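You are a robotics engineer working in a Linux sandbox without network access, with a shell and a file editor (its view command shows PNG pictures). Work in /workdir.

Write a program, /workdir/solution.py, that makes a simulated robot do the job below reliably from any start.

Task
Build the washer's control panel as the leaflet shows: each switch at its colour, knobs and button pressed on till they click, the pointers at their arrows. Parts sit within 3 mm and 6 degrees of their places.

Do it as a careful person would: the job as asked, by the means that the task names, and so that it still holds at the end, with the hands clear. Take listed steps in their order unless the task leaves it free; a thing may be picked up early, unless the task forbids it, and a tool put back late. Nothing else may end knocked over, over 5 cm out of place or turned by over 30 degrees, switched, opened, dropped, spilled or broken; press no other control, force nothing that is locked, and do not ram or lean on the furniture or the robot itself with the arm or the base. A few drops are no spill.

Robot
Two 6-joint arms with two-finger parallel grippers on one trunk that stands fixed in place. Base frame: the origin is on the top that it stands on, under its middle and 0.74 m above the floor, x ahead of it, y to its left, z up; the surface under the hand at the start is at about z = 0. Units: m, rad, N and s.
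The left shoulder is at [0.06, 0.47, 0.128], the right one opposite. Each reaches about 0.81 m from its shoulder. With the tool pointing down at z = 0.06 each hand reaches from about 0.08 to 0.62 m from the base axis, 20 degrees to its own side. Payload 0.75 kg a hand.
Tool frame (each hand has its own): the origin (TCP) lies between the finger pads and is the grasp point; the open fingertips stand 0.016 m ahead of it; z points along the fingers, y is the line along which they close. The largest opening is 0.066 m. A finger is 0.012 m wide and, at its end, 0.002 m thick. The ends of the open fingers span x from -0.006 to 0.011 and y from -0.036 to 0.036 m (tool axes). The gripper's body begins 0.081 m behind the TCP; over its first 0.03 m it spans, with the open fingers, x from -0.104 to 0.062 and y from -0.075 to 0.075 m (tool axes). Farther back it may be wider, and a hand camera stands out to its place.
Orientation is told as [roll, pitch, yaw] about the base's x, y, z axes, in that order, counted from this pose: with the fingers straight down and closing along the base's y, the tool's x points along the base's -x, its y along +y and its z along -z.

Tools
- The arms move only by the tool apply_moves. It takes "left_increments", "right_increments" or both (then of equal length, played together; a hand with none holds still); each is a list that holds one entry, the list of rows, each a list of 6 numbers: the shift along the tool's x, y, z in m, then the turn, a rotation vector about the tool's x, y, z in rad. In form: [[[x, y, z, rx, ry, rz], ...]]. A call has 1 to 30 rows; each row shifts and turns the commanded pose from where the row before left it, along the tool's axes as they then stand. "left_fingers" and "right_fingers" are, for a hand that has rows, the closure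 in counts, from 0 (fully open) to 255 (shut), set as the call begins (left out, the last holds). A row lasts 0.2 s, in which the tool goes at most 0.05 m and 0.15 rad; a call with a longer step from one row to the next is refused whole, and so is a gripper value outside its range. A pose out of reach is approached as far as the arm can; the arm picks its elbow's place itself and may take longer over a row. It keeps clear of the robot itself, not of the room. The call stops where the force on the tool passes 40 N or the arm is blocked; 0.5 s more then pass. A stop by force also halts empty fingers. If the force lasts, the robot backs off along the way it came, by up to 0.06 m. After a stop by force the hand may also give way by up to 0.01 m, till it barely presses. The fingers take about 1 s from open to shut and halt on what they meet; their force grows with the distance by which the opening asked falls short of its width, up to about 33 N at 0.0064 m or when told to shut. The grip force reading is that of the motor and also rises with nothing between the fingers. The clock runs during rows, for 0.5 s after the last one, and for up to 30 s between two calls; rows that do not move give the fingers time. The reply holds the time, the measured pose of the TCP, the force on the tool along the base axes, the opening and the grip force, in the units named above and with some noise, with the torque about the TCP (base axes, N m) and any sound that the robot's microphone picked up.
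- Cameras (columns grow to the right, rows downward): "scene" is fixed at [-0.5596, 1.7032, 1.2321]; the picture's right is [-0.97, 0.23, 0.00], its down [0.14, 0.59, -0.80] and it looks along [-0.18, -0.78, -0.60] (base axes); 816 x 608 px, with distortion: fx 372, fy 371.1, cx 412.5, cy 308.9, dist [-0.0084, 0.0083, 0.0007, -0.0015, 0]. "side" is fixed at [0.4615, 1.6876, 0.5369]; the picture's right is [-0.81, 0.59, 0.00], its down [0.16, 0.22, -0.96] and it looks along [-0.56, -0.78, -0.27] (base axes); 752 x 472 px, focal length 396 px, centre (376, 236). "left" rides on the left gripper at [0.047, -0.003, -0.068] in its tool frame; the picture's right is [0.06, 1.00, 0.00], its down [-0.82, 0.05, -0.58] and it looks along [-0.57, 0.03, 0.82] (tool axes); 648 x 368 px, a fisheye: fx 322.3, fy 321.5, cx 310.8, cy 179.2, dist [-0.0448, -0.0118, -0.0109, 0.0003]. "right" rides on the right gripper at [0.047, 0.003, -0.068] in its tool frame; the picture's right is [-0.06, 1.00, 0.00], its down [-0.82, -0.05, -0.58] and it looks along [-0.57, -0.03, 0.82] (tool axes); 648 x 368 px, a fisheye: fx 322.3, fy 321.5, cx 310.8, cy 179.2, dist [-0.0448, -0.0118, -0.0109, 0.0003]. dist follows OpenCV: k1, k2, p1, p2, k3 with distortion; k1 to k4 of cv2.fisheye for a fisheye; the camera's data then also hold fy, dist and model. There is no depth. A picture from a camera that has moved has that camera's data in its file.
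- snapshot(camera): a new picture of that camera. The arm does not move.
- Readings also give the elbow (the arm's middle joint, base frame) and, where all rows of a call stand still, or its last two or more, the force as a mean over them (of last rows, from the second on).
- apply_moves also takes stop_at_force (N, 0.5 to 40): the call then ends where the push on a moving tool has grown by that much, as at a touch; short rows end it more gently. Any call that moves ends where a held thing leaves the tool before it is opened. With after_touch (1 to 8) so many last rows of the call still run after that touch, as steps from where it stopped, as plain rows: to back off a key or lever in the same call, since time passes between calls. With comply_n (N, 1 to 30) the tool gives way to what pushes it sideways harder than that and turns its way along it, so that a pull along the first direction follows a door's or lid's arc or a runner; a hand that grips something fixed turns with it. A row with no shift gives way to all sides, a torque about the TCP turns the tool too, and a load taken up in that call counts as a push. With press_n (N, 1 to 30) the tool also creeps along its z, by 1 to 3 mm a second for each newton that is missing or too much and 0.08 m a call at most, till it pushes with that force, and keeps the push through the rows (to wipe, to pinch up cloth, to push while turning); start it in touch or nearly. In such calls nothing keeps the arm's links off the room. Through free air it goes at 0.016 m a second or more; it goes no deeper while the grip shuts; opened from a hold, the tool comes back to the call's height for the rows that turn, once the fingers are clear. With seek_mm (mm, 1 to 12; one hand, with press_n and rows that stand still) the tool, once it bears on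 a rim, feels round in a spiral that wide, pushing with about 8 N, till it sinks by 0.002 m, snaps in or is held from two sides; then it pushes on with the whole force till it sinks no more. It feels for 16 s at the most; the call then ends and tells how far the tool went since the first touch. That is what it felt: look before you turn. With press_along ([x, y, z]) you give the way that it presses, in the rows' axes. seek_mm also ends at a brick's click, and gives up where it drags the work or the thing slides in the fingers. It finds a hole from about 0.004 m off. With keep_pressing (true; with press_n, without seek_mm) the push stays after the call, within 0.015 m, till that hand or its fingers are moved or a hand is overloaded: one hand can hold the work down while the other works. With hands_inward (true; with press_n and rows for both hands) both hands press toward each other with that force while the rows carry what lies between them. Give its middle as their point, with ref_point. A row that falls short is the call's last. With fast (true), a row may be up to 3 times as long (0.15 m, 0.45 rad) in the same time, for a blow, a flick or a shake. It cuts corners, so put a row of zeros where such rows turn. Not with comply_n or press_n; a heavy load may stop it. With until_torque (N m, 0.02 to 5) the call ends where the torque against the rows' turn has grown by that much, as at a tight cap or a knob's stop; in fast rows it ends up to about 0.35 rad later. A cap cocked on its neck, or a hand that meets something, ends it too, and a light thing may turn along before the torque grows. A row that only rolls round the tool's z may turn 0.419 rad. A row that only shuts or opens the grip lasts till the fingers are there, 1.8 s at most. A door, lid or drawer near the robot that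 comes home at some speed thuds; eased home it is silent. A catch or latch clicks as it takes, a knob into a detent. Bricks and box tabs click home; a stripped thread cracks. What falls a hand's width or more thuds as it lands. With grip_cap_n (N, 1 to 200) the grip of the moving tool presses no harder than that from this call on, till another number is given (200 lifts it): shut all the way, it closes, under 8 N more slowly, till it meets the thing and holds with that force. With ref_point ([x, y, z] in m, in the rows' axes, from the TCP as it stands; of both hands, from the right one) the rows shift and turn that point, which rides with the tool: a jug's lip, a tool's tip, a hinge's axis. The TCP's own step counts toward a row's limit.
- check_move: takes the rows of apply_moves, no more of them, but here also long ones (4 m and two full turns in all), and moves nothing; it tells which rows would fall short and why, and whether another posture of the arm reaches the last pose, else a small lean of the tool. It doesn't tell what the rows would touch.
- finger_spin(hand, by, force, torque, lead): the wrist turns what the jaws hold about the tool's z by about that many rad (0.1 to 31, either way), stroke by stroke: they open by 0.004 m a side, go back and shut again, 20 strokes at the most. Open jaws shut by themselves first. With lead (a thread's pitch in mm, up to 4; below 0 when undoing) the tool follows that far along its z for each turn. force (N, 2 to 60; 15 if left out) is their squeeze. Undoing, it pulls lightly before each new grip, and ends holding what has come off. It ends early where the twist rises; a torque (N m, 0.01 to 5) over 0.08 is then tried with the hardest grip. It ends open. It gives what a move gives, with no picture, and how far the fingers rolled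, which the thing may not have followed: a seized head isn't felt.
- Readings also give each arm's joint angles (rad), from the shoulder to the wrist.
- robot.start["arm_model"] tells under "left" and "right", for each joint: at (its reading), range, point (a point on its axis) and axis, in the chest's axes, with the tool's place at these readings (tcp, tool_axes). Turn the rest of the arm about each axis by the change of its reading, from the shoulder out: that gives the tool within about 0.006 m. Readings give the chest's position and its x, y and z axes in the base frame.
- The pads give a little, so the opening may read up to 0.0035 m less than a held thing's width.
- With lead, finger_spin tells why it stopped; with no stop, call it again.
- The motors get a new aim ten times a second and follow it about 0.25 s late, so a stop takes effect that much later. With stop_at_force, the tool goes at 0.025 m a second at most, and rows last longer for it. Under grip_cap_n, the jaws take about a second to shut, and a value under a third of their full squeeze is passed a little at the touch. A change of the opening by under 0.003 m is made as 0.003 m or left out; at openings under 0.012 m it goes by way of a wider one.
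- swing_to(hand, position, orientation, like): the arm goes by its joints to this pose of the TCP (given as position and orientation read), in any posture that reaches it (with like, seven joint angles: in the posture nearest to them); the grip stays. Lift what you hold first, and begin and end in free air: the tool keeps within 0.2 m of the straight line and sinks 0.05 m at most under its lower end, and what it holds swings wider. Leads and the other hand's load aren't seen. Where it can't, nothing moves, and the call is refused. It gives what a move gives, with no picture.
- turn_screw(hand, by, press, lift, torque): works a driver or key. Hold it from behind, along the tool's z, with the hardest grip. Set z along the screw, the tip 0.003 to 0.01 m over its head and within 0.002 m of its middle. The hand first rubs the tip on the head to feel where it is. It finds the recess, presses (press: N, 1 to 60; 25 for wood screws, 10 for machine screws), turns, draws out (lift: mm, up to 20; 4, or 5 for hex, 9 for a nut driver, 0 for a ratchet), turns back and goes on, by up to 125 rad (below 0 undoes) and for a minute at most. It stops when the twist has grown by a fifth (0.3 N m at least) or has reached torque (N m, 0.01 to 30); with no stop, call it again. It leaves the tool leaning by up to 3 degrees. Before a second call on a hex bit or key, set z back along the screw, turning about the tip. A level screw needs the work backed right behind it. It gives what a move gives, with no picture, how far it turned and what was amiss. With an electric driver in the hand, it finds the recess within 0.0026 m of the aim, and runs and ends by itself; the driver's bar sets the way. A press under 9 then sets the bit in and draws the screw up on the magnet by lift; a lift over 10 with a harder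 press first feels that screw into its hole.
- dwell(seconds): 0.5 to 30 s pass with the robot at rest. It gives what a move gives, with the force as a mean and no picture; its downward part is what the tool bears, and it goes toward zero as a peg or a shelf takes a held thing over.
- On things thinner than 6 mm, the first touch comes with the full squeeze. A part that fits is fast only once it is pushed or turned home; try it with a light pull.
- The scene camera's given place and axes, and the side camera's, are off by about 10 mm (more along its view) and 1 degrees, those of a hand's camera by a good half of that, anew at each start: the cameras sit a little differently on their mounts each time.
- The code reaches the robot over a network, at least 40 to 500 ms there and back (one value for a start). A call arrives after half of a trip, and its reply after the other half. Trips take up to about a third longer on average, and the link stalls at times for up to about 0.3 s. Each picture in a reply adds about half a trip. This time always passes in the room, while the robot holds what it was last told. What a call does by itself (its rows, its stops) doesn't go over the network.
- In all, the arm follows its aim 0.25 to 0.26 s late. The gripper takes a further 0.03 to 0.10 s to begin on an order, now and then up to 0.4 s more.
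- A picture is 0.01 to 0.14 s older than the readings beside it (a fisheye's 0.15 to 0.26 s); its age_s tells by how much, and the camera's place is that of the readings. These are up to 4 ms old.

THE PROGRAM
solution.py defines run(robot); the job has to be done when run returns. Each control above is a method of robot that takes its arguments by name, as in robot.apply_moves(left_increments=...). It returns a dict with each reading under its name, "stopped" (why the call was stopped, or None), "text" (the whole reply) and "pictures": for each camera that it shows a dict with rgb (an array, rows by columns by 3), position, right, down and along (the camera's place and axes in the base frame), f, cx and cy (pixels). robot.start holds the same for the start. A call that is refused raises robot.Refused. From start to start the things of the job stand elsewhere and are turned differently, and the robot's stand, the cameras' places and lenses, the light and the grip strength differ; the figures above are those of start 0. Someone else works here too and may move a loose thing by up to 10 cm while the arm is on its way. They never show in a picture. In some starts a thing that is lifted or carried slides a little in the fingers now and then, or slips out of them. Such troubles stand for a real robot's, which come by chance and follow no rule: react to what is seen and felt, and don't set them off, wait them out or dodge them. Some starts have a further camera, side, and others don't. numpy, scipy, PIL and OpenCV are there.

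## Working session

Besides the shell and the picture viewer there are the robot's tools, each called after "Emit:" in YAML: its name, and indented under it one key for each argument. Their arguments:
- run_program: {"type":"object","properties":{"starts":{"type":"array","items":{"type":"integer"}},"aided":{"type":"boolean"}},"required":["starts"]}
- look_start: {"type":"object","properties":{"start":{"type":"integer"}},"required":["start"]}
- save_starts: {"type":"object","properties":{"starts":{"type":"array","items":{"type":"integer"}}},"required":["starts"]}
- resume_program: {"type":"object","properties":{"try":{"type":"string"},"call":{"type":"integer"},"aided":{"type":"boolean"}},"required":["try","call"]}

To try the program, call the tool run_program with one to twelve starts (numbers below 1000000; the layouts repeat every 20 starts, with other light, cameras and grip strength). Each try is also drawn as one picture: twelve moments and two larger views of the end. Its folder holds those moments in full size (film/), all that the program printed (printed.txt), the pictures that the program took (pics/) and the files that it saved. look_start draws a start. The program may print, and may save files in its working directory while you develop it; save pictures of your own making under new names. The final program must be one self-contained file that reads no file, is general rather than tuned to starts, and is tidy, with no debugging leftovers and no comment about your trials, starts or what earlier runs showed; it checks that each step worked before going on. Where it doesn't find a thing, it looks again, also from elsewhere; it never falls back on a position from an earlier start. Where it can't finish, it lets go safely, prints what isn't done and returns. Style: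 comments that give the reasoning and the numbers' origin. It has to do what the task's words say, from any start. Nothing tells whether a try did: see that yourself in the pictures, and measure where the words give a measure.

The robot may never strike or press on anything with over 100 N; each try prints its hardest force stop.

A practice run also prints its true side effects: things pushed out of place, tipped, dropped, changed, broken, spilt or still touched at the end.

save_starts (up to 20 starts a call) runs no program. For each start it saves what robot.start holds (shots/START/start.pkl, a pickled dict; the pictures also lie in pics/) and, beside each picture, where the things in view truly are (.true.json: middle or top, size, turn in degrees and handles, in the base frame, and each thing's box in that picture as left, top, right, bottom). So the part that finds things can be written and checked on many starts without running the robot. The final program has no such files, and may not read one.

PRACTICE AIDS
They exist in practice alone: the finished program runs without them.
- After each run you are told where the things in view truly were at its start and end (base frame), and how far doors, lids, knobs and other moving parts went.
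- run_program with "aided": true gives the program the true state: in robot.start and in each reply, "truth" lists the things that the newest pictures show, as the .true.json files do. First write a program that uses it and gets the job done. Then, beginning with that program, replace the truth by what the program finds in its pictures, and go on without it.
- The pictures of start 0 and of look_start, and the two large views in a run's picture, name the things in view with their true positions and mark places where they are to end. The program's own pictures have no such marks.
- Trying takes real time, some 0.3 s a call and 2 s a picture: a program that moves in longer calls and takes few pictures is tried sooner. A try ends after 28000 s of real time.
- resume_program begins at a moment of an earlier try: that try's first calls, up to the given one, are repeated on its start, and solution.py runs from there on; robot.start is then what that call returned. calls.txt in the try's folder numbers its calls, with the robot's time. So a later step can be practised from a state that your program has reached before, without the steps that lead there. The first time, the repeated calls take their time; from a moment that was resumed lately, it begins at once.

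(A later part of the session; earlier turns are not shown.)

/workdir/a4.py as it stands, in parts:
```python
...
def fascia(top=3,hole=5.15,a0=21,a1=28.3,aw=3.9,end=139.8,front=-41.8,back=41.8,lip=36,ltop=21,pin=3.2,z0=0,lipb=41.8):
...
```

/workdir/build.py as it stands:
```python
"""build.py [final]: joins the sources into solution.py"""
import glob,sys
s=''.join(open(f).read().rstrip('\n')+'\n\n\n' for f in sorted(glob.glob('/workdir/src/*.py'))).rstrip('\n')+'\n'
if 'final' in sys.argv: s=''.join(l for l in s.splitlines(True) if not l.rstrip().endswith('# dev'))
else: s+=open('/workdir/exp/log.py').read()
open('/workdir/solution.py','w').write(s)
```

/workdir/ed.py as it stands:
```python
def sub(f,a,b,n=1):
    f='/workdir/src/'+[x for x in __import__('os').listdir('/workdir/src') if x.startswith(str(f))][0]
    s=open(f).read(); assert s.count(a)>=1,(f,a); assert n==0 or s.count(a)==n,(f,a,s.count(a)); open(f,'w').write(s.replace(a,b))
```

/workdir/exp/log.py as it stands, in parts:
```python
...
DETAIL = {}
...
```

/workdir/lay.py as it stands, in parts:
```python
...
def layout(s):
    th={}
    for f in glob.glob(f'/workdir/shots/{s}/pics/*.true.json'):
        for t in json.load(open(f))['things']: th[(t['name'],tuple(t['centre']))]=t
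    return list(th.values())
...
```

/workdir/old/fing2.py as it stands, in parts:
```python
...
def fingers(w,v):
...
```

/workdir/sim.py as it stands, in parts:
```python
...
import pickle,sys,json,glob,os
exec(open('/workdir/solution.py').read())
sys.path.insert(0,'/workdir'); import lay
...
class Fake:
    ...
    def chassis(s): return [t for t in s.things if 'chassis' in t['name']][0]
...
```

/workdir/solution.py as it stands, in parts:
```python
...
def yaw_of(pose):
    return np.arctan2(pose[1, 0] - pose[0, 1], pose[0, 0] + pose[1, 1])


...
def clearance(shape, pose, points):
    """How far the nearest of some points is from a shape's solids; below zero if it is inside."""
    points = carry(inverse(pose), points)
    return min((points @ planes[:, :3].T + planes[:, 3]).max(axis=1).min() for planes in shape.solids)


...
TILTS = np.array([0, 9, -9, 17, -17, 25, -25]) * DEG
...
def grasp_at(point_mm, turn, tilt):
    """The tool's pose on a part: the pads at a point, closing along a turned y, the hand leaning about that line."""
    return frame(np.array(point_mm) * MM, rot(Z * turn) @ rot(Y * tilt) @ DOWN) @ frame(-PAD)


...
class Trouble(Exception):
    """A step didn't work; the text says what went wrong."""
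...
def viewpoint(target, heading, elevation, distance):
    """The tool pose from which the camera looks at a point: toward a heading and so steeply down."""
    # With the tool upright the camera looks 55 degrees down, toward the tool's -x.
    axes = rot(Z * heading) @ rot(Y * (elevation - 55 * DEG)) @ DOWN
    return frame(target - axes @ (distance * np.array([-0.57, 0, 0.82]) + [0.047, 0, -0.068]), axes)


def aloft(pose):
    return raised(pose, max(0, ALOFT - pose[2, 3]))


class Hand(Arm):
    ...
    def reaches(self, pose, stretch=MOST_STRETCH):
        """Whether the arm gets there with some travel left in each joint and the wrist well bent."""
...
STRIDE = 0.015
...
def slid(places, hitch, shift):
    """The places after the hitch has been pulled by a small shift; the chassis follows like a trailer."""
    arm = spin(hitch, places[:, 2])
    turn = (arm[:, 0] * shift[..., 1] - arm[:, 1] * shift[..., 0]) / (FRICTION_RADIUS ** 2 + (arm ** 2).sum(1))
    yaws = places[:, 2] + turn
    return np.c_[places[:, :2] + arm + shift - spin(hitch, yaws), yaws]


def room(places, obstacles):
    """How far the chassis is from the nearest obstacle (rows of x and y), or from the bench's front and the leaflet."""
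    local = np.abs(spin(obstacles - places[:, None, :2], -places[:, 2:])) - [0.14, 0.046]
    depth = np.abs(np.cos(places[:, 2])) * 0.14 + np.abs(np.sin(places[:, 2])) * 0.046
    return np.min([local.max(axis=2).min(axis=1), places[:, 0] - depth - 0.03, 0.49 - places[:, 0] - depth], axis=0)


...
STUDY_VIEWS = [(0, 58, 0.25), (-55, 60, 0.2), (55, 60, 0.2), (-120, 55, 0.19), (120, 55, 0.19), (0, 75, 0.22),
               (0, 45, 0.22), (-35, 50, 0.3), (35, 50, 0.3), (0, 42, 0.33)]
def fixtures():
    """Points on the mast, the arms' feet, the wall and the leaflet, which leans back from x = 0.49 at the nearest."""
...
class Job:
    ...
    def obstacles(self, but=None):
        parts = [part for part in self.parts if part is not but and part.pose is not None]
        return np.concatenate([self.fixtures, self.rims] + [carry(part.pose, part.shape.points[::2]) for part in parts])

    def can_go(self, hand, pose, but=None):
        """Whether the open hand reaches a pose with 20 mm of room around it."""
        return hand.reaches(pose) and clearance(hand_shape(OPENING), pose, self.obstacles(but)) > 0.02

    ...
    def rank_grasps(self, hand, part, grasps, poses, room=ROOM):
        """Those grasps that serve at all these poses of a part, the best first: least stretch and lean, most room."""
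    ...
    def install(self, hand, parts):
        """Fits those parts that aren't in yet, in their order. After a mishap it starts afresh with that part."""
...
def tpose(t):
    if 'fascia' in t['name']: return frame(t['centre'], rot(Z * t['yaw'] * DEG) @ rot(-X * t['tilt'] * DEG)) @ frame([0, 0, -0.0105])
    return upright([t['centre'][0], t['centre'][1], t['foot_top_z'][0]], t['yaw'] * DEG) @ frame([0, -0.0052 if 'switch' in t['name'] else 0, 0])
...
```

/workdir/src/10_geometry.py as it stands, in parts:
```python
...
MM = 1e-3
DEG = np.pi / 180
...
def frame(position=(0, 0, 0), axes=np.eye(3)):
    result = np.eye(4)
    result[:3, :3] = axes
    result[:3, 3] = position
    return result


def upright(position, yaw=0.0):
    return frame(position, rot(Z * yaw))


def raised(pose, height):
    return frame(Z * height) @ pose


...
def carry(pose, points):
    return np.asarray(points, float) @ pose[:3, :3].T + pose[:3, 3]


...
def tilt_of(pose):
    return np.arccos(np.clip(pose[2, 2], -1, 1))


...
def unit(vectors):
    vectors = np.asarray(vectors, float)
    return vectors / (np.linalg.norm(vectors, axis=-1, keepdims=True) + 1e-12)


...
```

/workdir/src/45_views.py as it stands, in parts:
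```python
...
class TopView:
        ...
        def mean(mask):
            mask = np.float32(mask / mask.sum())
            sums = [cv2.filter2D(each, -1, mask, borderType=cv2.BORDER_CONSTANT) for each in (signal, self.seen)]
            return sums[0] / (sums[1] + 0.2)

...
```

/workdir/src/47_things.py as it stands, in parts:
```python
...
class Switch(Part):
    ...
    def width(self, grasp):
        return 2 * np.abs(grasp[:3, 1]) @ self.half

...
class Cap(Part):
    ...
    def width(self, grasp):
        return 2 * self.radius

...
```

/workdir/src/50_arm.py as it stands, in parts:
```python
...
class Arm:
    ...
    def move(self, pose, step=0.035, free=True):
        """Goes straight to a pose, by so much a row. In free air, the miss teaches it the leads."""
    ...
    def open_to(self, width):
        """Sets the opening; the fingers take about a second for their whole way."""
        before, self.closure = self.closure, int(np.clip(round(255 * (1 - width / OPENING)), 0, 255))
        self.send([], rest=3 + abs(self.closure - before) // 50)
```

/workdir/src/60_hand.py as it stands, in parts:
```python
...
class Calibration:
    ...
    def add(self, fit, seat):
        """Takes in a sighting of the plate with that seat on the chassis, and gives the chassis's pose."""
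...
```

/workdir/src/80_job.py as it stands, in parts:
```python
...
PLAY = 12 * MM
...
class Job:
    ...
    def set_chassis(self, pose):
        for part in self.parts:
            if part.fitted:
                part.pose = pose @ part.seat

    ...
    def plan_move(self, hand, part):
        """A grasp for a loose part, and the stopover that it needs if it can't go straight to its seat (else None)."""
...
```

```bash
cd /workdir && cp -r src old/src_015 && cat > c11.py <<'E'
"""plan_move for every part in every layout, with true poses"""
import sys
src=open('/workdir/sim.py').read().split("os.makedirs('/tmp/sim'")[0]
exec(src)
import time,collections
def note(*a): pass
def note_move(*a): pass
def job_of(st):
    f=Fake(st); job=Job(f); used=set()
    for p in job.parts:
        k=next(i for i,t in enumerate(f.things) if p.name in t['name'] and 'tray' not in t['name'] and i not in used); used.add(k); p.pose=f.things[k]['T']
    rims=[]
    for t in f.things:
        if 'tray' in t['name']:
            c=np.array([(1,1),(-1,1),(-1,-1),(1,-1),(1,1)])
            for out in (-4,0,4):
                for a,b in zip(c,c[1:]): rims.append(carry(t['T'],np.c_[np.linspace(a,b,70)*[123.5+out,153.5+out],np.full(70,14)]*MM))
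    job.rims=np.concatenate(rims); return job
if __name__=='__main__':
  for st in map(int,sys.argv[1:]):
    job=job_of(st); job.set_chassis(upright([0.3,-0.05,0],90*DEG))
    try:
        g,stop=job.plan_move(job.right,job.fascia); print(st,'tilt',round(tilt_of(job.fascia.pose)/DEG),'direct' if stop is None else 'stopover',DETAIL[g.tobytes()])
    except Trouble as e: print(st,'FAIL',e)
E
python3 build.py; echo before; python3 c11.py 15 3
python3 - <<'E'
from ed import sub
sub(80,'''            # The hand's body clears the bench up to this lean; sideways, the fingers would tip the part.
            if tools[:, 2, 2].max() > -np.cos(47 * DEG) or np.abs(tools[:, 2, 1]).max() > np.sin(20 * DEG):
                continue
''','''            # The hand's body clears the bench up to the first lean. Sideways it only has to follow a leaning part:
            # the fascia, with its lip on the bench and its middle on a rim, leans by up to 28 degrees.
            sideways = np.arcsin(np.abs(tools[:, 2, 1]).max())
            if tools[:, 2, 2].max() > -np.cos(47 * DEG) or sideways > 35 * DEG:
                continue
''')
sub(80,'''            cost = (np.mean(tilts ** 2 * np.where(tilts > 0, 1, 1.7))
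''','''            cost = (np.mean(tilts ** 2 * np.where(tilts > 0, 1, 1.7)) + (sideways / (12 * DEG)) ** 2
''')
sub(80,'''        target = part.pose @ grasp
        hand.open_to(part.width(grasp) + PLAY)
        hand.move(raised(target, 0.025), 0.015)
        for height in (15 * MM, 7 * MM, 2.5 * MM, 0):
            pose = raised(target, height)
''','''        target = part.pose @ grasp
        # Where the part leans sideways, so does the way down, to keep the part midway between the fingers.
        up = unit(Z - target[2, 1] * target[:3, 1])
        hand.open_to(part.width(grasp) + PLAY)
        hand.move(frame(0.025 * up) @ target, 0.015)
        for height in (15 * MM, 7 * MM, 2.5 * MM, 0):
            pose = frame(height * up) @ target
''')
E
python3 build.py; echo after; python3 c11.py $(seq 0 19)
```

```text
before
15 FAIL the right hand can't get at the fascia
3 tilt 14 direct (np.float64(0.5312956958531774), array([8.7, 9. ]), np.float64(14.767715992703444), array([-0.1,  2.6]), array([278.8, 451.4]))
after
0 tilt 0 direct (np.float64(0.3279407478614679), array([0., 0.]), np.float64(7.5), array([-2.5, -0.4]), array([360.6, 485.7]))
1 tilt 1 direct (np.float64(0.5883302110262416), array([0., 0.]), np.float64(5.880152625117506), array([-0.4,  2.7]), array([432. , 480.6]))
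2 tilt 0 direct (np.float64(0.11004827667311534), array([0., 0.]), np.float64(26.000000000000004), array([ 0.4, -0.4]), array([322.3, 485.7]))
3 tilt 14 direct (np.float64(1.8924068069642876), array([8.7, 9. ]), np.float64(14.767715992703444), array([-0.1,  2.6]), array([278.8, 451.4]))
4 tilt 0 direct (np.float64(0.14806300789787752), array([0., 0.]), np.float64(11.737500050000016), array([ 0.7, -0.4]), array([373.4, 485.6]))
5 tilt 2 direct (np.float64(0.14802614380516388), array([0., 0.]), np.float64(10.999999999999954), array([ 0.5, -0.4]), array([431.1, 485.5]))
6 tilt 0 direct (np.float64(0.08597149484254732), array([0., 0.]), np.float64(26.000000000000004), array([ 0.2, -0.4]), array([360.4, 485.7]))
7 tilt 7 direct (np.float64(5.923437516840691), array([0., 0.]), np.float64(-0.03465538932974008), array([ 0.2, -0.4]), array([292.1, 485.9]))
8 tilt 0 direct (np.float64(0.15227714327598912), array([0., 0.]), np.float64(25.74959222480763), array([ 0.7, -0.4]), array([387.9, 485.8]))
9 tilt 0 direct (np.float64(0.091538638414709), array([0., 0.]), np.float64(26.000000000000004), array([ 0.2, -0.4]), array([390.8, 485.7]))
10 tilt 0 direct (np.float64(0.1082339908121411), array([0., 0.]), np.float64(26.000000000000004), array([ 0.4, -0.4]), array([338.2, 485.7]))
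11 tilt 0 direct (np.float64(0.1435281123217433), array([0., 0.]), np.float64(26.000000000000004), array([ 0.7, -0.4]), array([362.7, 485.7]))
12 tilt 0 direct (np.float64(0.1535597149353909), array([0., 0.]), np.float64(26.000000000000004), array([ 0.7, -0.4]), array([368.6, 485.6]))
13 tilt 0 direct (np.float64(0.1360032872380245), array([0., 0.]), np.float64(13.550634035467832), array([ 0.6, -0.4]), array([411.9, 485.8]))
14 tilt 9 direct (np.float64(1.3678835116252215), array([16.8, 17. ]), np.float64(16.618051798237573), array([0.3, 2.5]), array([276.7, 425.5]))
15 tilt 22 direct (np.float64(3.791463237260262), array([0., 0.]), np.float64(16.703137147371738), array([-0.3,  2.7]), array([371.9, 480.5]))
16 tilt 0 direct (np.float64(0.44716705342296215), array([0., 0.]), np.float64(7.5), array([-0.4,  2.7]), array([384.6, 480.7]))
17 tilt 0 direct (np.float64(0.06514474261662481), array([0., 0.]), np.float64(26.000000000000004), array([-0. , -0.4]), array([335.7, 485.4]))
18 tilt 0 direct (np.float64(0.49309482755353484), array([9., 9.]), np.float64(6.598459991494152), array([0.5, 2.6]), array([284.2, 451.5]))
19 tilt 0 direct (np.float64(0.3131536893468138), array([0., 0.]), np.float64(7.499999999999993), array([-2.4, -0.4]), array([362.2, 485.8]))
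```

```bash
cd /workdir && python3 lay.py && python3 - <<'E'
import lay,numpy as np
for s in range(20):
    L=lay.layout(s)
    def g(n): return [(round(t['centre'][0]*1e3),round(t['centre'][1]*1e3),int(t['yaw'])) for t in L if n in t['name']]
    print(s,'ch',g('chassis'),'trays',g('tray'),'leaf',g('leaflet'),'n',len(L))
print(sorted({t['name'] for s in range(20) for t in lay.layout(s)}))
E
```

```text
0 ch [(234, 89, -87)] trays [(306, -215, -92), (324, 387, -91)] leaf [(592, 90, -90)] n 15
1 ch [(349, 40, 167)] trays [(382, -265, -90), (361, 337, -91)] leaf [(642, 40, -90)] n 15
2 ch [(296, -66, 4)] trays [(332, -315, -90), (332, 295, -90)] leaf [(592, -10, -90)] n 15
3 ch [(235, 120, 16)] trays [(332, -215, -90), (332, 395, -90)] leaf [(592, 90, -90)] n 15
4 ch [(258, 150, 12)] trays [(332, -215, -90), (332, 395, -90)] leaf [(592, 90, -90)] n 15
5 ch [(242, 111, -157)] trays [(309, -233, -88), (324, 390, -93)] leaf [(592, 90, -90)] n 15
6 ch [(341, -4, -94)] trays [(373, 303, -87), (361, -338, -94)] leaf [(642, -10, -90)] n 15
7 ch [(303, -29, 180)] trays [(382, -265, -90), (368, 363, -90)] leaf [(642, 40, -90)] n 15
8 ch [(281, 73, -147)] trays [(332, -215, -90), (332, 395, -90)] leaf [(596, 97, -91)] n 15
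9 ch [(290, 99, -40)] trays [(332, -215, -90), (332, 395, -90)] leaf [(592, 90, -90)] n 15
10 ch [(296, 63, 12)] trays [(332, -215, -90), (322, 389, -93)] leaf [(592, 90, -90)] n 15
11 ch [(342, 82, -45)] trays [(313, -212, -86), (332, 395, -90)] leaf [(592, 90, -90)] n 15
12 ch [(310, 48, 27)] trays [(323, -213, -91), (332, 395, -90)] leaf [(592, 90, -90)] n 15
13 ch [(360, 106, -24)] trays [(382, -215, -90), (374, 390, -87)] leaf [(648, 93, -90)] n 15
14 ch [(353, 112, 129)] trays [(332, -215, -90), (327, 396, -91)] leaf [(592, 90, -90)] n 15
15 ch [(373, 159, 19)] trays [(382, -215, -90), (382, 395, -90)] leaf [(642, 90, -90)] n 15
16 ch [(234, 22, -12)] trays [(330, -331, -89), (311, 295, -86)] leaf [(592, -10, -90)] n 15
17 ch [(231, 127, 6)] trays [(332, -215, -90), (321, 411, -93)] leaf [(597, 106, -91)] n 15
18 ch [(248, 32, 119)] trays [(332, -265, -90), (332, 345, -90)] leaf [(592, 40, -90)] n 15
19 ch [(302, 145, -13)] trays [(332, 395, -90), (332, -215, -90)] leaf [(601, 84, -90)] n 15
['beige knob tray', 'beige switch tray', 'black switch', 'blue switch', 'green switch', 'large knob', 'panel chassis', 'panel leaflet', 'printed fascia', 'red switch', 'small knob', 'start button', 'yellow switch']
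```

View /workdir/v/a.png

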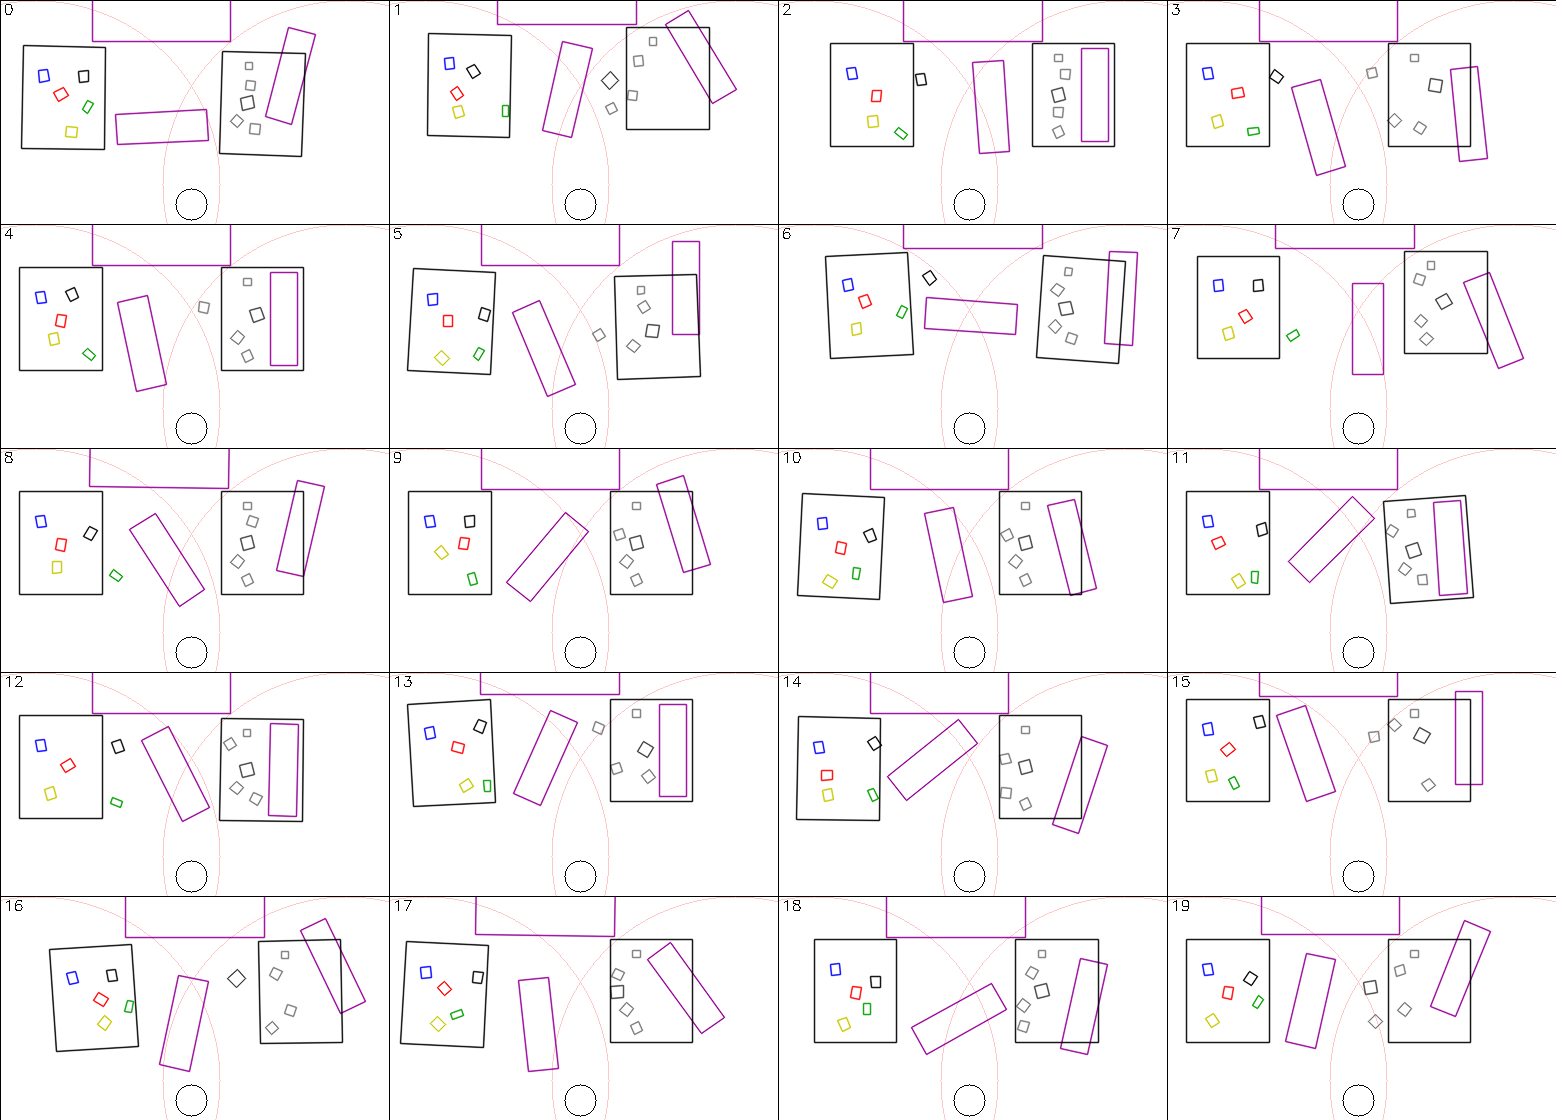

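```bash
cd /workdir && cp solution.py /tmp/sol_c12.py && cat > c12.py <<'E'
"""planning only, on shuffled layouts: c12.py SEED N"""
import sys
src=open('/workdir/sim.py').read().split("os.makedirs('/tmp/sim'")[0].replace('/workdir/solution.py','/tmp/sol_c12.py')
exec(src)
import time,collections
def note(*a): pass
def note_move(*a): pass
def stand(st):
    t=[t for t in lay.layout(st) if 'leaflet' in t['name']][0]['centre']
    return np.array([round((t[0]-.592)/.05)*.05,round((t[1]-.09)/.05)*.05,0])
def things(st): return [(t['name'],frame(-stand(st))@tpose(t)) for t in lay.layout(st)]
class Plan(Job):
    def use(s,hand): pass
    def study(s,hand,count):
        n=0
        for turn,elevation,distance in STUDY_VIEWS:
            middle=s.chassis.pose[:3,3]; heading=np.arctan2(*(middle-hand.chain.shoulder)[1::-1])+turn*DEG
            n+=s.can_go(hand,viewpoint(middle,heading,elevation*DEG,distance))
            if n==count: break
        if n<min(count,4): s.log.append(f'{hand.side} views {n}/{count}')
    def let_go(s,hand): pass
    def slide(s,hand,hitch,shift):
        count=round(np.linalg.norm(shift)/STRIDE); start=np.r_[s.chassis.pose[:2,3],yaw_of(s.chassis.pose)][None]
        path=[upright([*r[0,:2],0],r[0,2]) for r in accumulate(range(count),lambda rows,_:slid(rows,hitch,shift/count),initial=start)]
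        grasps=[grasp_at(hitch/MM,turn*DEG,tilt) for turn in (90,-90) for tilt in TILTS]
        if not s.rank_grasps(hand,s.chassis,grasps,path[::-3]+path[:1],-2*MM):
            s.log.append('slide refused'); raise Trouble('no grasp')
        s.slides+=1; s.set_chassis(path[-1]@upright(np.r_[rng.normal(0,.003,2),0],rng.normal(0,2)*DEG))
    def attempt(s,hand,part):
        grasp,stop=s.plan_move(hand,part)
        d=DETAIL[grasp.tobytes()]
        if d[2]<1.4: s.log.append(f'{part.name} gap {d[2]:.1f}')
        for T in [raised(part.pose@grasp@frame(-0.02*Z),0.03)]:
            if not(hand.reaches(T,.6) and hand.reaches(aloft(T),.6)): s.log.append(f'{part.name} hover unreachable')
        if stop is None: part.fitted=True; s.set_chassis(s.chassis.pose)
        else: part.pose=stop; s.log.append(f'{part.name} stopover')
    def recover(s,hand,part): raise Trouble('planning failed for '+part.name+str(part.pose[:3,3].round(3)))
def make(seed):
    global rng
    rng=np.random.default_rng(seed); a,b,c=rng.integers(20,size=3); off=frame(stand(c))
    T=[(n,off@p) for n,p in things(a) if 'switch' in n]+[(n,off@p) for n,p in things(b) if any(k in n for k in('knob','button','fascia'))]
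    job=Plan(Fake(int(c))); job.log=[]; job.slides=0; rims=[]
    for n,p in T:
        if 'tray' in n:
            k=np.array([(1,1),(-1,1),(-1,-1),(1,-1),(1,1)])
            for out in (-4,0,4):
                for u,v in zip(k,k[1:]): rims.append(carry(p,np.c_[np.linspace(u,v,70)*[123.5+out,153.5+out],np.full(70,14)]*MM))
    job.rims=np.concatenate(rims); used=set()
    for p in job.parts[1:]:
        k=next(i for i,(n,_) in enumerate(T) if p.name in n and 'tray' not in n and i not in used); used.add(k); p.pose=T[k][1]
    for p in job.switches+job.caps:
        home=p.pose
        for _ in range(20):
            q=frame(np.r_[rng.uniform(-.02,.02,2),0])@home@upright([0,0,0],rng.uniform(0,7))
            if clearance(p.shape,q,job.obstacles(p))>0.008: p.pose=q; break
    for _ in range(2000):
        q=off@upright([rng.uniform(.2,.36),rng.uniform(.02,.17),0],rng.uniform(0,7))
        pts=np.concatenate([job.fixtures[:12],job.rims[::3]]+[carry(p.pose,p.shape.points[::6]) for p in job.parts[1:]])[:,:2]
        if room(np.r_[q[:2,3],yaw_of(q)][None],pts)[0]>0.012: job.set_chassis(q); return job
for seed in range(int(sys.argv[1]),int(sys.argv[1])+int(sys.argv[2])):
    job=make(seed); t0=time.time()
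    if job is None: continue
    at=np.r_[job.chassis.pose[:2,3]*1e3,yaw_of(job.chassis.pose)/DEG].round()
    try:
        for h in job.hands: job.study(h,6)
        job.install(job.left,job.switches); job.install(job.right,[job.fascia,*job.caps]); r='ok'
    except Trouble as e: r='FAIL '+str(e)
    print(seed,at,r,'slides',job.slides,job.log,'%.0fs'%(time.time()-t0),flush=True)
E
timeout 300 python3 c12.py 0 6; (nohup python3 c12.py 6 300 > /tmp/c12_a.txt 2>&1 &)
```

```text
0 [208.  81.  80.] ok slides 2 ['yellow switch stopover'] 20s
1 [310.  83. -93.] ok slides 2 [] 23s
2 [334. -22.  31.] ok slides 2 [] 22s
3 [286. 136. 158.] ok slides 2 [] 17s
4 [236.  31. 154.] ok slides 0 [] 18s
5 [224. 125. 180.] ok slides 1 [] 16s
```

Emit:
run_program:
  starts: [235,255,243,234,247,241]
  aided: true

```text
start 235: the program ran to its end; ended at 1182 s after 598 calls; force stops 0; side effects: none; picture: runs/016_start235/film.png
truly, at the start (base frame, m): panel chassis middle [0.373, 0.159, 0.021], turned 19.0 degrees; blue switch middle [0.447, 0.456, 0.026], turned -82.0 degrees; red switch middle [0.385, 0.395, 0.026], turned 40.0 degrees; black switch middle [0.468, 0.299, 0.026], turned -75.0 degrees; yellow switch middle [0.305, 0.444, 0.026], turned 106.0 degrees; green switch middle [0.284, 0.376, 0.026], turned -64.0 degrees; printed fascia middle [0.42, -0.335, 0.025], turned -180.0 degrees; small knob middle [0.278, -0.213, 0.014], turned -53.0 degrees; small knob middle [0.424, -0.048, 0.01], turned 11.0 degrees; large knob middle [0.427, -0.192, 0.014], turned 61.0 degrees; small knob middle [0.46, -0.11, 0.014], turned -137.0 degrees; start button middle [0.494, -0.17, 0.012], turned -90.0 degrees; beige knob tray middle [0.382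, -0.215, 0.007], turned -90.0 degrees; beige switch tray middle [0.382, 0.395, 0.006], turned -90.0 degrees; panel leaflet middle [0.642, 0.09, 0.133], turned -90.0 degrees
truly, at the end (base frame, m): panel chassis middle [0.248, 0.004, 0.021], turned 34.0 degrees; blue switch middle [0.162, -0.048, 0.029], turned 34.0 degrees; red switch middle [0.205, -0.019, 0.029], turned 34.0 degrees; black switch middle [0.252, 0.013, 0.029], turned 34.0 degrees; yellow switch middle [0.297, 0.043, 0.029], turned 34.0 degrees; green switch middle [0.334, 0.068, 0.029], turned 34.0 degrees; printed fascia middle [0.248, 0.004, 0.045], turned 34.0 degrees; small knob middle [0.165, -0.052, 0.048], turned 35.0 degrees; small knob middle [0.3, 0.039, 0.048], turned 35.0 degrees; large knob middle [0.255, 0.008, 0.048], turned 34.0 degrees; small knob middle [0.208, -0.024, 0.048], turned 34.0 degrees; start button middle [0.337, 0.064, 0.046], turned -57.0 degrees; beige switch tray middle [0.382, 0.395, 0.006], turned -90.0 degrees; beige knob tray middle [0.382, -0.215, 0.007], turned -90.0 degrees; panel leaflet middle [0.642, 0.09, 0.133], turned -90.0 degrees
The panel is built.

start 255: the program ran to its end; ended at 1176 s after 608 calls; force stops 0; side effects: none; picture: runs/016_start255/film.png
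truly, at the start (base frame, m): panel chassis middle [0.372, 0.159, 0.021], turned 19.0 degrees; blue switch middle [0.447, 0.456, 0.026], turned -82.0 degrees; red switch middle [0.385, 0.395, 0.026], turned 40.0 degrees; black switch middle [0.468, 0.3, 0.026], turned -74.0 degrees; yellow switch middle [0.305, 0.444, 0.026], turned 106.0 degrees; green switch middle [0.284, 0.376, 0.026], turned -64.0 degrees; printed fascia middle [0.42, -0.335, 0.025], turned -180.0 degrees; small knob middle [0.278, -0.213, 0.014], turned -53.0 degrees; small knob middle [0.424, -0.048, 0.01], turned 11.0 degrees; large knob middle [0.427, -0.192, 0.014], turned 61.0 degrees; small knob middle [0.46, -0.11, 0.014], turned -137.0 degrees; start button middle [0.494, -0.17, 0.012], turned -90.0 degrees; beige knob tray middle [0.382, -0.215, 0.007], turned -90.0 degrees; panel leaflet middle [0.642, 0.09, 0.133], turned -90.0 degrees; beige switch tray middle [0.382, 0.395, 0.006], turned -90.0 degrees
truly, at the end (base frame, m): panel chassis middle [0.249, 0.003, 0.021], turned 35.0 degrees; blue switch middle [0.165, -0.049, 0.029], turned 35.0 degrees; red switch middle [0.207, -0.02, 0.029], turned 35.0 degrees; black switch middle [0.253, 0.012, 0.029], turned 35.0 degrees; yellow switch middle [0.298, 0.043, 0.029], turned 35.0 degrees; green switch middle [0.335, 0.069, 0.029], turned 34.0 degrees; printed fascia middle [0.25, 0.003, 0.045], turned 35.0 degrees; small knob middle [0.167, -0.054, 0.048], turned 35.0 degrees; small knob middle [0.301, 0.039, 0.048], turned 35.0 degrees; large knob middle [0.256, 0.008, 0.048], turned 34.0 degrees; small knob middle [0.21, -0.024, 0.048], turned 35.0 degrees; start button middle [0.338, 0.065, 0.046], turned -57.0 degrees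; beige switch tray middle [0.382, 0.395, 0.006], turned -90.0 degrees; beige knob tray middle [0.382, -0.211, 0.007], turned -89.0 degrees; panel leaflet middle [0.642, 0.09, 0.133], turned -90.0 degrees
The panel is built.

start 243: the program ran to its end; ended at 1213 s after 630 calls; force stops 0; side effects: none; picture: runs/016_start243/film.png
truly, at the start (base frame, m): panel chassis middle [0.235, 0.119, 0.021], turned 16.0 degrees; blue switch middle [0.397, 0.456, 0.026], turned -82.0 degrees; red switch middle [0.337, 0.366, 0.026], turned 11.0 degrees; black switch middle [0.387, 0.248, 0.022], turned -37.0 degrees; yellow switch middle [0.252, 0.426, 0.026], turned -76.0 degrees; green switch middle [0.222, 0.317, 0.026], turned -172.0 degrees; printed fascia middle [0.274, -0.334, 0.024], turned -174.0 degrees; small knob middle [0.231, -0.187, 0.014], turned -122.0 degrees; small knob middle [0.255, -0.11, 0.014], turned 47.0 degrees; large knob middle [0.361, -0.233, 0.014], turned 172.0 degrees; small knob middle [0.398, -0.041, 0.01], turned -78.0 degrees; start button middle [0.444, -0.17, 0.012], turned -90.0 degrees; beige knob tray middle [0.332, -0.215, 0.007], turned -90.0 degrees; panel leaflet middle [0.592, 0.09, 0.133], turned -90.0 degrees; beige switch tray middle [0.332, 0.395, 0.006], turned -90.0 degrees
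truly, at the end (base frame, m): panel chassis middle [0.239, 0.006, 0.021], turned 22.0 degrees; blue switch middle [0.145, -0.027, 0.029], turned 22.0 degrees; red switch middle [0.193, -0.007, 0.029], turned 22.0 degrees; black switch middle [0.245, 0.013, 0.029], turned 22.0 degrees; yellow switch middle [0.296, 0.035, 0.029], turned 22.0 degrees; green switch middle [0.337, 0.052, 0.029], turned 22.0 degrees; printed fascia middle [0.239, 0.007, 0.045], turned 22.0 degrees; small knob middle [0.195, -0.012, 0.048], turned 23.0 degrees; small knob middle [0.147, -0.031, 0.048], turned 22.0 degrees; large knob middle [0.247, 0.009, 0.048], turned 22.0 degrees; small knob middle [0.298, 0.03, 0.048], turned 21.0 degrees; start button middle [0.339, 0.047, 0.046], turned -68.0 degrees; beige switch tray middle [0.332, 0.395, 0.006], turned -90.0 degrees; beige knob tray middle [0.33, -0.212, 0.007], turned -89.0 degrees; panel leaflet middle [0.592, 0.09, 0.133], turned -90.0 degrees
The panel is built.

start 234: the program ran to its end; ended at 1279 s after 623 calls; force stops 0; side effects: none; picture: runs/016_start234/film.png
truly, at the start (base frame, m): panel chassis middle [0.353, 0.112, 0.021], turned 129.0 degrees; blue switch middle [0.392, 0.456, 0.026], turned -83.0 degrees; red switch middle [0.307, 0.432, 0.026], turned 1.0 degrees; black switch middle [0.404, 0.288, 0.026], turned 124.0 degrees; yellow switch middle [0.247, 0.428, 0.026], turned -77.0 degrees; green switch middle [0.248, 0.292, 0.026], turned 113.0 degrees; printed fascia middle [0.278, -0.335, 0.024], turned 162.0 degrees; small knob middle [0.22, -0.17, 0.014], turned -65.0 degrees; small knob middle [0.253, -0.111, 0.014], turned 175.0 degrees; large knob middle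 [0.332, -0.17, 0.014], turned -75.0 degrees; small knob middle [0.357, -0.109, 0.014], turned -77.0 degrees; start button middle [0.444, -0.17, 0.012], turned -90.0 degrees; beige knob tray middle [0.332, -0.215, 0.007], turned -90.0 degrees; panel leaflet middle [0.592, 0.09, 0.133], turned -90.0 degrees; beige switch tray middle [0.327, 0.396, 0.006], turned -91.0 degrees
truly, at the end (base frame, m): panel chassis middle [0.257, 0.067, 0.021], turned 167.0 degrees; blue switch middle [0.353, 0.038, 0.029], turned 167.0 degrees; red switch middle [0.303, 0.051, 0.029], turned 166.0 degrees; black switch middle [0.248, 0.063, 0.029], turned 167.0 degrees; yellow switch middle [0.195, 0.076, 0.029], turned 166.0 degrees; green switch middle [0.151, 0.087, 0.029], turned 167.0 degrees; printed fascia middle [0.257, 0.067, 0.045], turned 167.0 degrees; small knob middle [0.196, 0.081, 0.048], turned 167.0 degrees; small knob middle [0.304, 0.056, 0.048], turned 166.0 degrees; large knob middle [0.249, 0.068, 0.048], turned 167.0 degrees; small knob middle [0.354, 0.043, 0.048], turned 168.0 degrees; start button middle [0.152, 0.092, 0.046], turned 72.0 degrees; beige switch tray middle [0.327, 0.396, 0.006], turned -91.0 degrees; beige knob tray middle [0.33, -0.217, 0.007], turned -90.0 degrees; panel leaflet middle [0.592, 0.09, 0.133], turned -90.0 degrees
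The panel is built.

start 247: the program ran to its end; ended at 1158 s after 617 calls; force stops 0; side effects: none; picture: runs/016_start247/film.png
truly, at the start (base frame, m): panel chassis middle [0.303, -0.029, 0.021], turned 180.0 degrees; blue switch middle [0.433, 0.424, 0.026], turned -82.0 degrees; red switch middle [0.34, 0.343, 0.026], turned 121.0 degrees; black switch middle [0.433, 0.304, 0.026], turned -86.0 degrees; yellow switch middle [0.288, 0.394, 0.026], turned -76.0 degrees; green switch middle [0.282, 0.197, 0.022], turned 33.0 degrees; printed fascia middle [0.328, -0.41, 0.021], turned 22.0 degrees; small knob middle [0.271, -0.207, 0.014], turned 47.0 degrees; small knob middle [0.326, -0.19, 0.014], turned -130.0 degrees; large knob middle [0.385, -0.26, 0.014], turned 29.0 degrees; small knob middle [0.451, -0.185, 0.014], turned -18.0 degrees; start button middle [0.494, -0.22, 0.012], turned -90.0 degrees; panel leaflet middle [0.642, 0.04, 0.133], turned -90.0 degrees; beige knob tray middle [0.382, -0.265, 0.007], turned -90.0 degrees; beige switch tray middle [0.368, 0.363, 0.006], turned -90.0 degrees
truly, at the end (base frame, m): panel chassis middle [0.266, 0.003, 0.021], turned -167.0 degrees; blue switch middle [0.365, 0.02, 0.029], turned -167.0 degrees; red switch middle [0.315, 0.008, 0.029], turned -167.0 degrees; black switch middle [0.26, -0.004, 0.029], turned -167.0 degrees; yellow switch middle [0.206, -0.016, 0.029], turned -167.0 degrees; green switch middle [0.162, -0.026, 0.029], turned -167.0 degrees; printed fascia middle [0.266, 0.003, 0.045], turned -167.0 degrees; small knob middle [0.313, 0.013, 0.048], turned -166.0 degrees; small knob middle [0.364, 0.025, 0.048], turned -166.0 degrees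; large knob middle [0.259, 0.001, 0.048], turned -168.0 degrees; small knob middle [0.205, -0.011, 0.048], turned -167.0 degrees; start button middle [0.161, -0.021, 0.046], turned 98.0 degrees; beige switch tray middle [0.368, 0.363, 0.006], turned -90.0 degrees; beige knob tray middle [0.382, -0.265, 0.007], turned -90.0 degrees
The panel is built.

start 241: the program ran to its end; ended at 1300 s after 578 calls; force stops 0; side effects: none; picture: runs/016_start241/film.png
truly, at the start (base frame, m): panel chassis middle [0.349, 0.04, 0.021], turned 167.0 degrees; blue switch middle [0.427, 0.397, 0.026], turned -83.0 degrees; red switch middle [0.337, 0.374, 0.026], turned -57.0 degrees; black switch middle [0.404, 0.323, 0.026], turned -58.0 degrees; yellow switch middle [0.282, 0.369, 0.026], turned -77.0 degrees; green switch middle [0.283, 0.227, 0.026], turned 89.0 degrees; printed fascia middle [0.448, -0.365, 0.024], turned -149.0 degrees; small knob middle [0.291, -0.094, 0.01], turned 116.0 degrees; small knob middle [0.331, -0.158, 0.014], turned 85.0 degrees; large knob middle [0.376, -0.09, 0.01], turned -136.0 degrees; small knob middle [0.435, -0.176, 0.014], turned 6.0 degrees; start button middle [0.494, -0.22, 0.012], turned -90.0 degrees; beige knob tray middle [0.382, -0.265, 0.007], turned -90.0 degrees; beige switch tray middle [0.361, 0.337, 0.006], turned -91.0 degrees; panel leaflet middle [0.642, 0.04, 0.133], turned -90.0 degrees
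truly, at the end (base frame, m): panel chassis middle [0.349, 0.04, 0.021], turned 167.0 degrees; blue switch middle [0.446, 0.014, 0.029], turned 167.0 degrees; red switch middle [0.396, 0.025, 0.029], turned 167.0 degrees; black switch middle [0.341, 0.037, 0.029], turned 168.0 degrees; yellow switch middle [0.287, 0.049, 0.029], turned 167.0 degrees; green switch middle [0.243, 0.06, 0.029], turned 167.0 degrees; printed fascia middle [0.35, 0.041, 0.045], turned 167.0 degrees; small knob middle [0.447, 0.019, 0.048], turned 167.0 degrees; small knob middle [0.397, 0.03, 0.048], turned 168.0 degrees; large knob middle [0.342, 0.042, 0.048], turned 169.0 degrees; start button middle [0.244, 0.065, 0.046], turned 78.0 degrees; beige switch tray middle [0.361, 0.337, 0.006], turned -91.0 degrees; beige knob tray middle [0.382, -0.265, 0.007], turned -90.0 degrees
The panel is built.
```

```bash
cd /workdir; grep -c . /tmp/c12_a.txt; grep -v "ok slides . \[\]" /tmp/c12_a.txt; grep "CONFIRM small\|INSPECTED" runs/016_start241/notes.txt | tail -14; python3 c8.py 016
```

```text
121
11 [305.  85. 126.] ok slides 1 ['button stopover'] 36s
14 [ 323.  106. -174.] ok slides 1 ['button stopover'] 32s
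Fitting the fascia: the right hand can't get at the fascia
18 [236.  28.   9.] FAIL planning failed for fascia[ 0.3 -0.4  0. ] slides 0 [] 6s
21 [279.  33. 103.] ok slides 1 ['small knob stopover'] 26s
22 [280. 103. -96.] ok slides 2 ['fascia gap -0.0', 'button stopover'] 31s
28 [332.  97.  45.] ok slides 2 ['fascia hover unreachable'] 21s
31 [327.  53. 146.] ok slides 0 ['button stopover'] 25s
32 [326. 137.  34.] ok slides 1 ['right views 2/6'] 16s
35 [ 255.  -57. -148.] ok slides 1 ['small knob stopover'] 25s
39 [ 236.  167. -177.] ok slides 1 ['right views 2/6'] 12s
43 [ 250.   62. -178.] ok slides 0 ['yellow switch stopover', 'small knob stopover'] 29s
47 [276. 139. -15.] ok slides 1 ['yellow switch stopover'] 15s
48 [210. 168.  10.] ok slides 2 ['right views 2/6', 'fascia gap 0.0'] 25s
49 [212. 153. -26.] ok slides 2 ['right views 3/6', 'fascia gap 0.0'] 24s
Fitting the fascia: the right hand can't get at the fascia
56 [291.  26. -77.] FAIL planning failed for fascia[ 0.3 -0.4  0. ] slides 0 [] 2s
58 [284.  91.  -9.] ok slides 1 ['yellow switch stopover'] 20s
61 [255.  57.   5.] ok slides 1 ['fascia gap -0.5'] 15s
67 [251. 115.  22.] ok slides 2 ['yellow switch stopover'] 29s
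68 [314. 111. -53.] FAIL the yellow switch couldn't be fitted slides 0 ['yellow switch stopover', 'yellow switch stopover', 'yellow switch stopover', 'yellow switch stopover', 'yellow switch stopover', 'yellow switch stopover', 'yellow switch stopover', 'yellow switch stopover', 'yellow switch stopover'] 22s
70 [275. -26. 169.] ok slides 0 ['fascia gap -0.0'] 22s
73 [277.  32.  24.] ok slides 0 ['button stopover'] 22s
77 [212.  79.  82.] ok slides 3 ['yellow switch stopover'] 19s
80 [211.  87. -41.] ok slides 2 ['yellow switch stopover'] 25s
86 [322.  97. 149.] ok slides 1 ['small knob hover unreachable'] 22s
89 [ 270.   88. -164.] ok slides 1 ['yellow switch stopover'] 19s
90 [318.  86. -13.] ok slides 1 ['fascia gap -0.0'] 20s
93 [216. 139. -38.] ok slides 2 ['right views 3/6', 'button stopover'] 36s
96 [292.  18. -23.] ok slides 1 ['fascia gap 1.0'] 17s
98 [261.  78. 131.] ok slides 1 ['yellow switch stopover'] 14s
101 [262.  77.  40.] ok slides 1 ['black switch stopover'] 21s
105 [206. 130.  -2.] ok slides 2 ['yellow switch stopover'] 27s
106 [312. 132. 170.] ok slides 1 ['yellow switch stopover'] 13s
110 [214.  52.  32.] ok slides 2 ['yellow switch stopover'] 18s
113 [275. 160. 171.] ok slides 1 ['right views 2/6'] 21s
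114 [ 218.  149. -162.] ok slides 1 ['right views 3/6', 'yellow switch stopover'] 21s
116 [217. 151.  19.] ok slides 2 ['right views 3/6'] 28s
117 [206.  93.  15.] ok slides 3 ['fascia hover unreachable'] 28s
120 [300. 110.  34.] ok slides 1 ['fascia hover unreachable'] 30s
[264 621] INSPECTED, unseen: []
[363 836] CONFIRM small knob w0.65 n99 [445  17  38] 167 err [ 1.8  1.2 -0.1 -0.3  0.2 -0.4] tilt0 [ 0.1  0.1 -0.2 -0.3  0.3 -0.5]
[411 932] CONFIRM small knob w0.61 n94 [394  29  38] 168 err [ 2.4  1.9 -0.1 -0.3 -0.2 -0.4] tilt0 [-0.1 -0.1 -0.4 -0.3 -0.3  0.6]
[519 1168] CONFIRM small knob w0.62 n107 [286  53  38] 165 err [ 2.   1.3 -0.4  0.1 -0.2  0.2] tilt0 [-0.3  0.1 -0.6  0.  -0.1 -2. ]
[577 1293] CONFIRM small knob w0.65 n48 [445  17  38] 167 err [ 1.6  2.6 -0.5  0.1 -0.5  0.3] tilt0 [-0.1  0.3 -0.3  0.  -0.4  0. ]
[577 1293] CONFIRM small knob w0.67 n78 [395  29  37] 167 err [ 1.7  1.7 -0.6  0.1  0.4 -0.6] tilt0 [-0.8 -0.3 -0.5 -0.   0.4  0. ]
[577 1293] CONFIRM small knob w0.70 n57 [286  53  38] 166 err [ 2.1  1.4  0.3 -0.9 -1.3  0.8] tilt0 [ 0.4 -0.2  0.2 -1.  -1.2 -1.5]
[577 1293] INSPECTED, unseen: []
switch {1: 30}
fascia {1: 6}
knob {1: 24}
button {1: 6}
```

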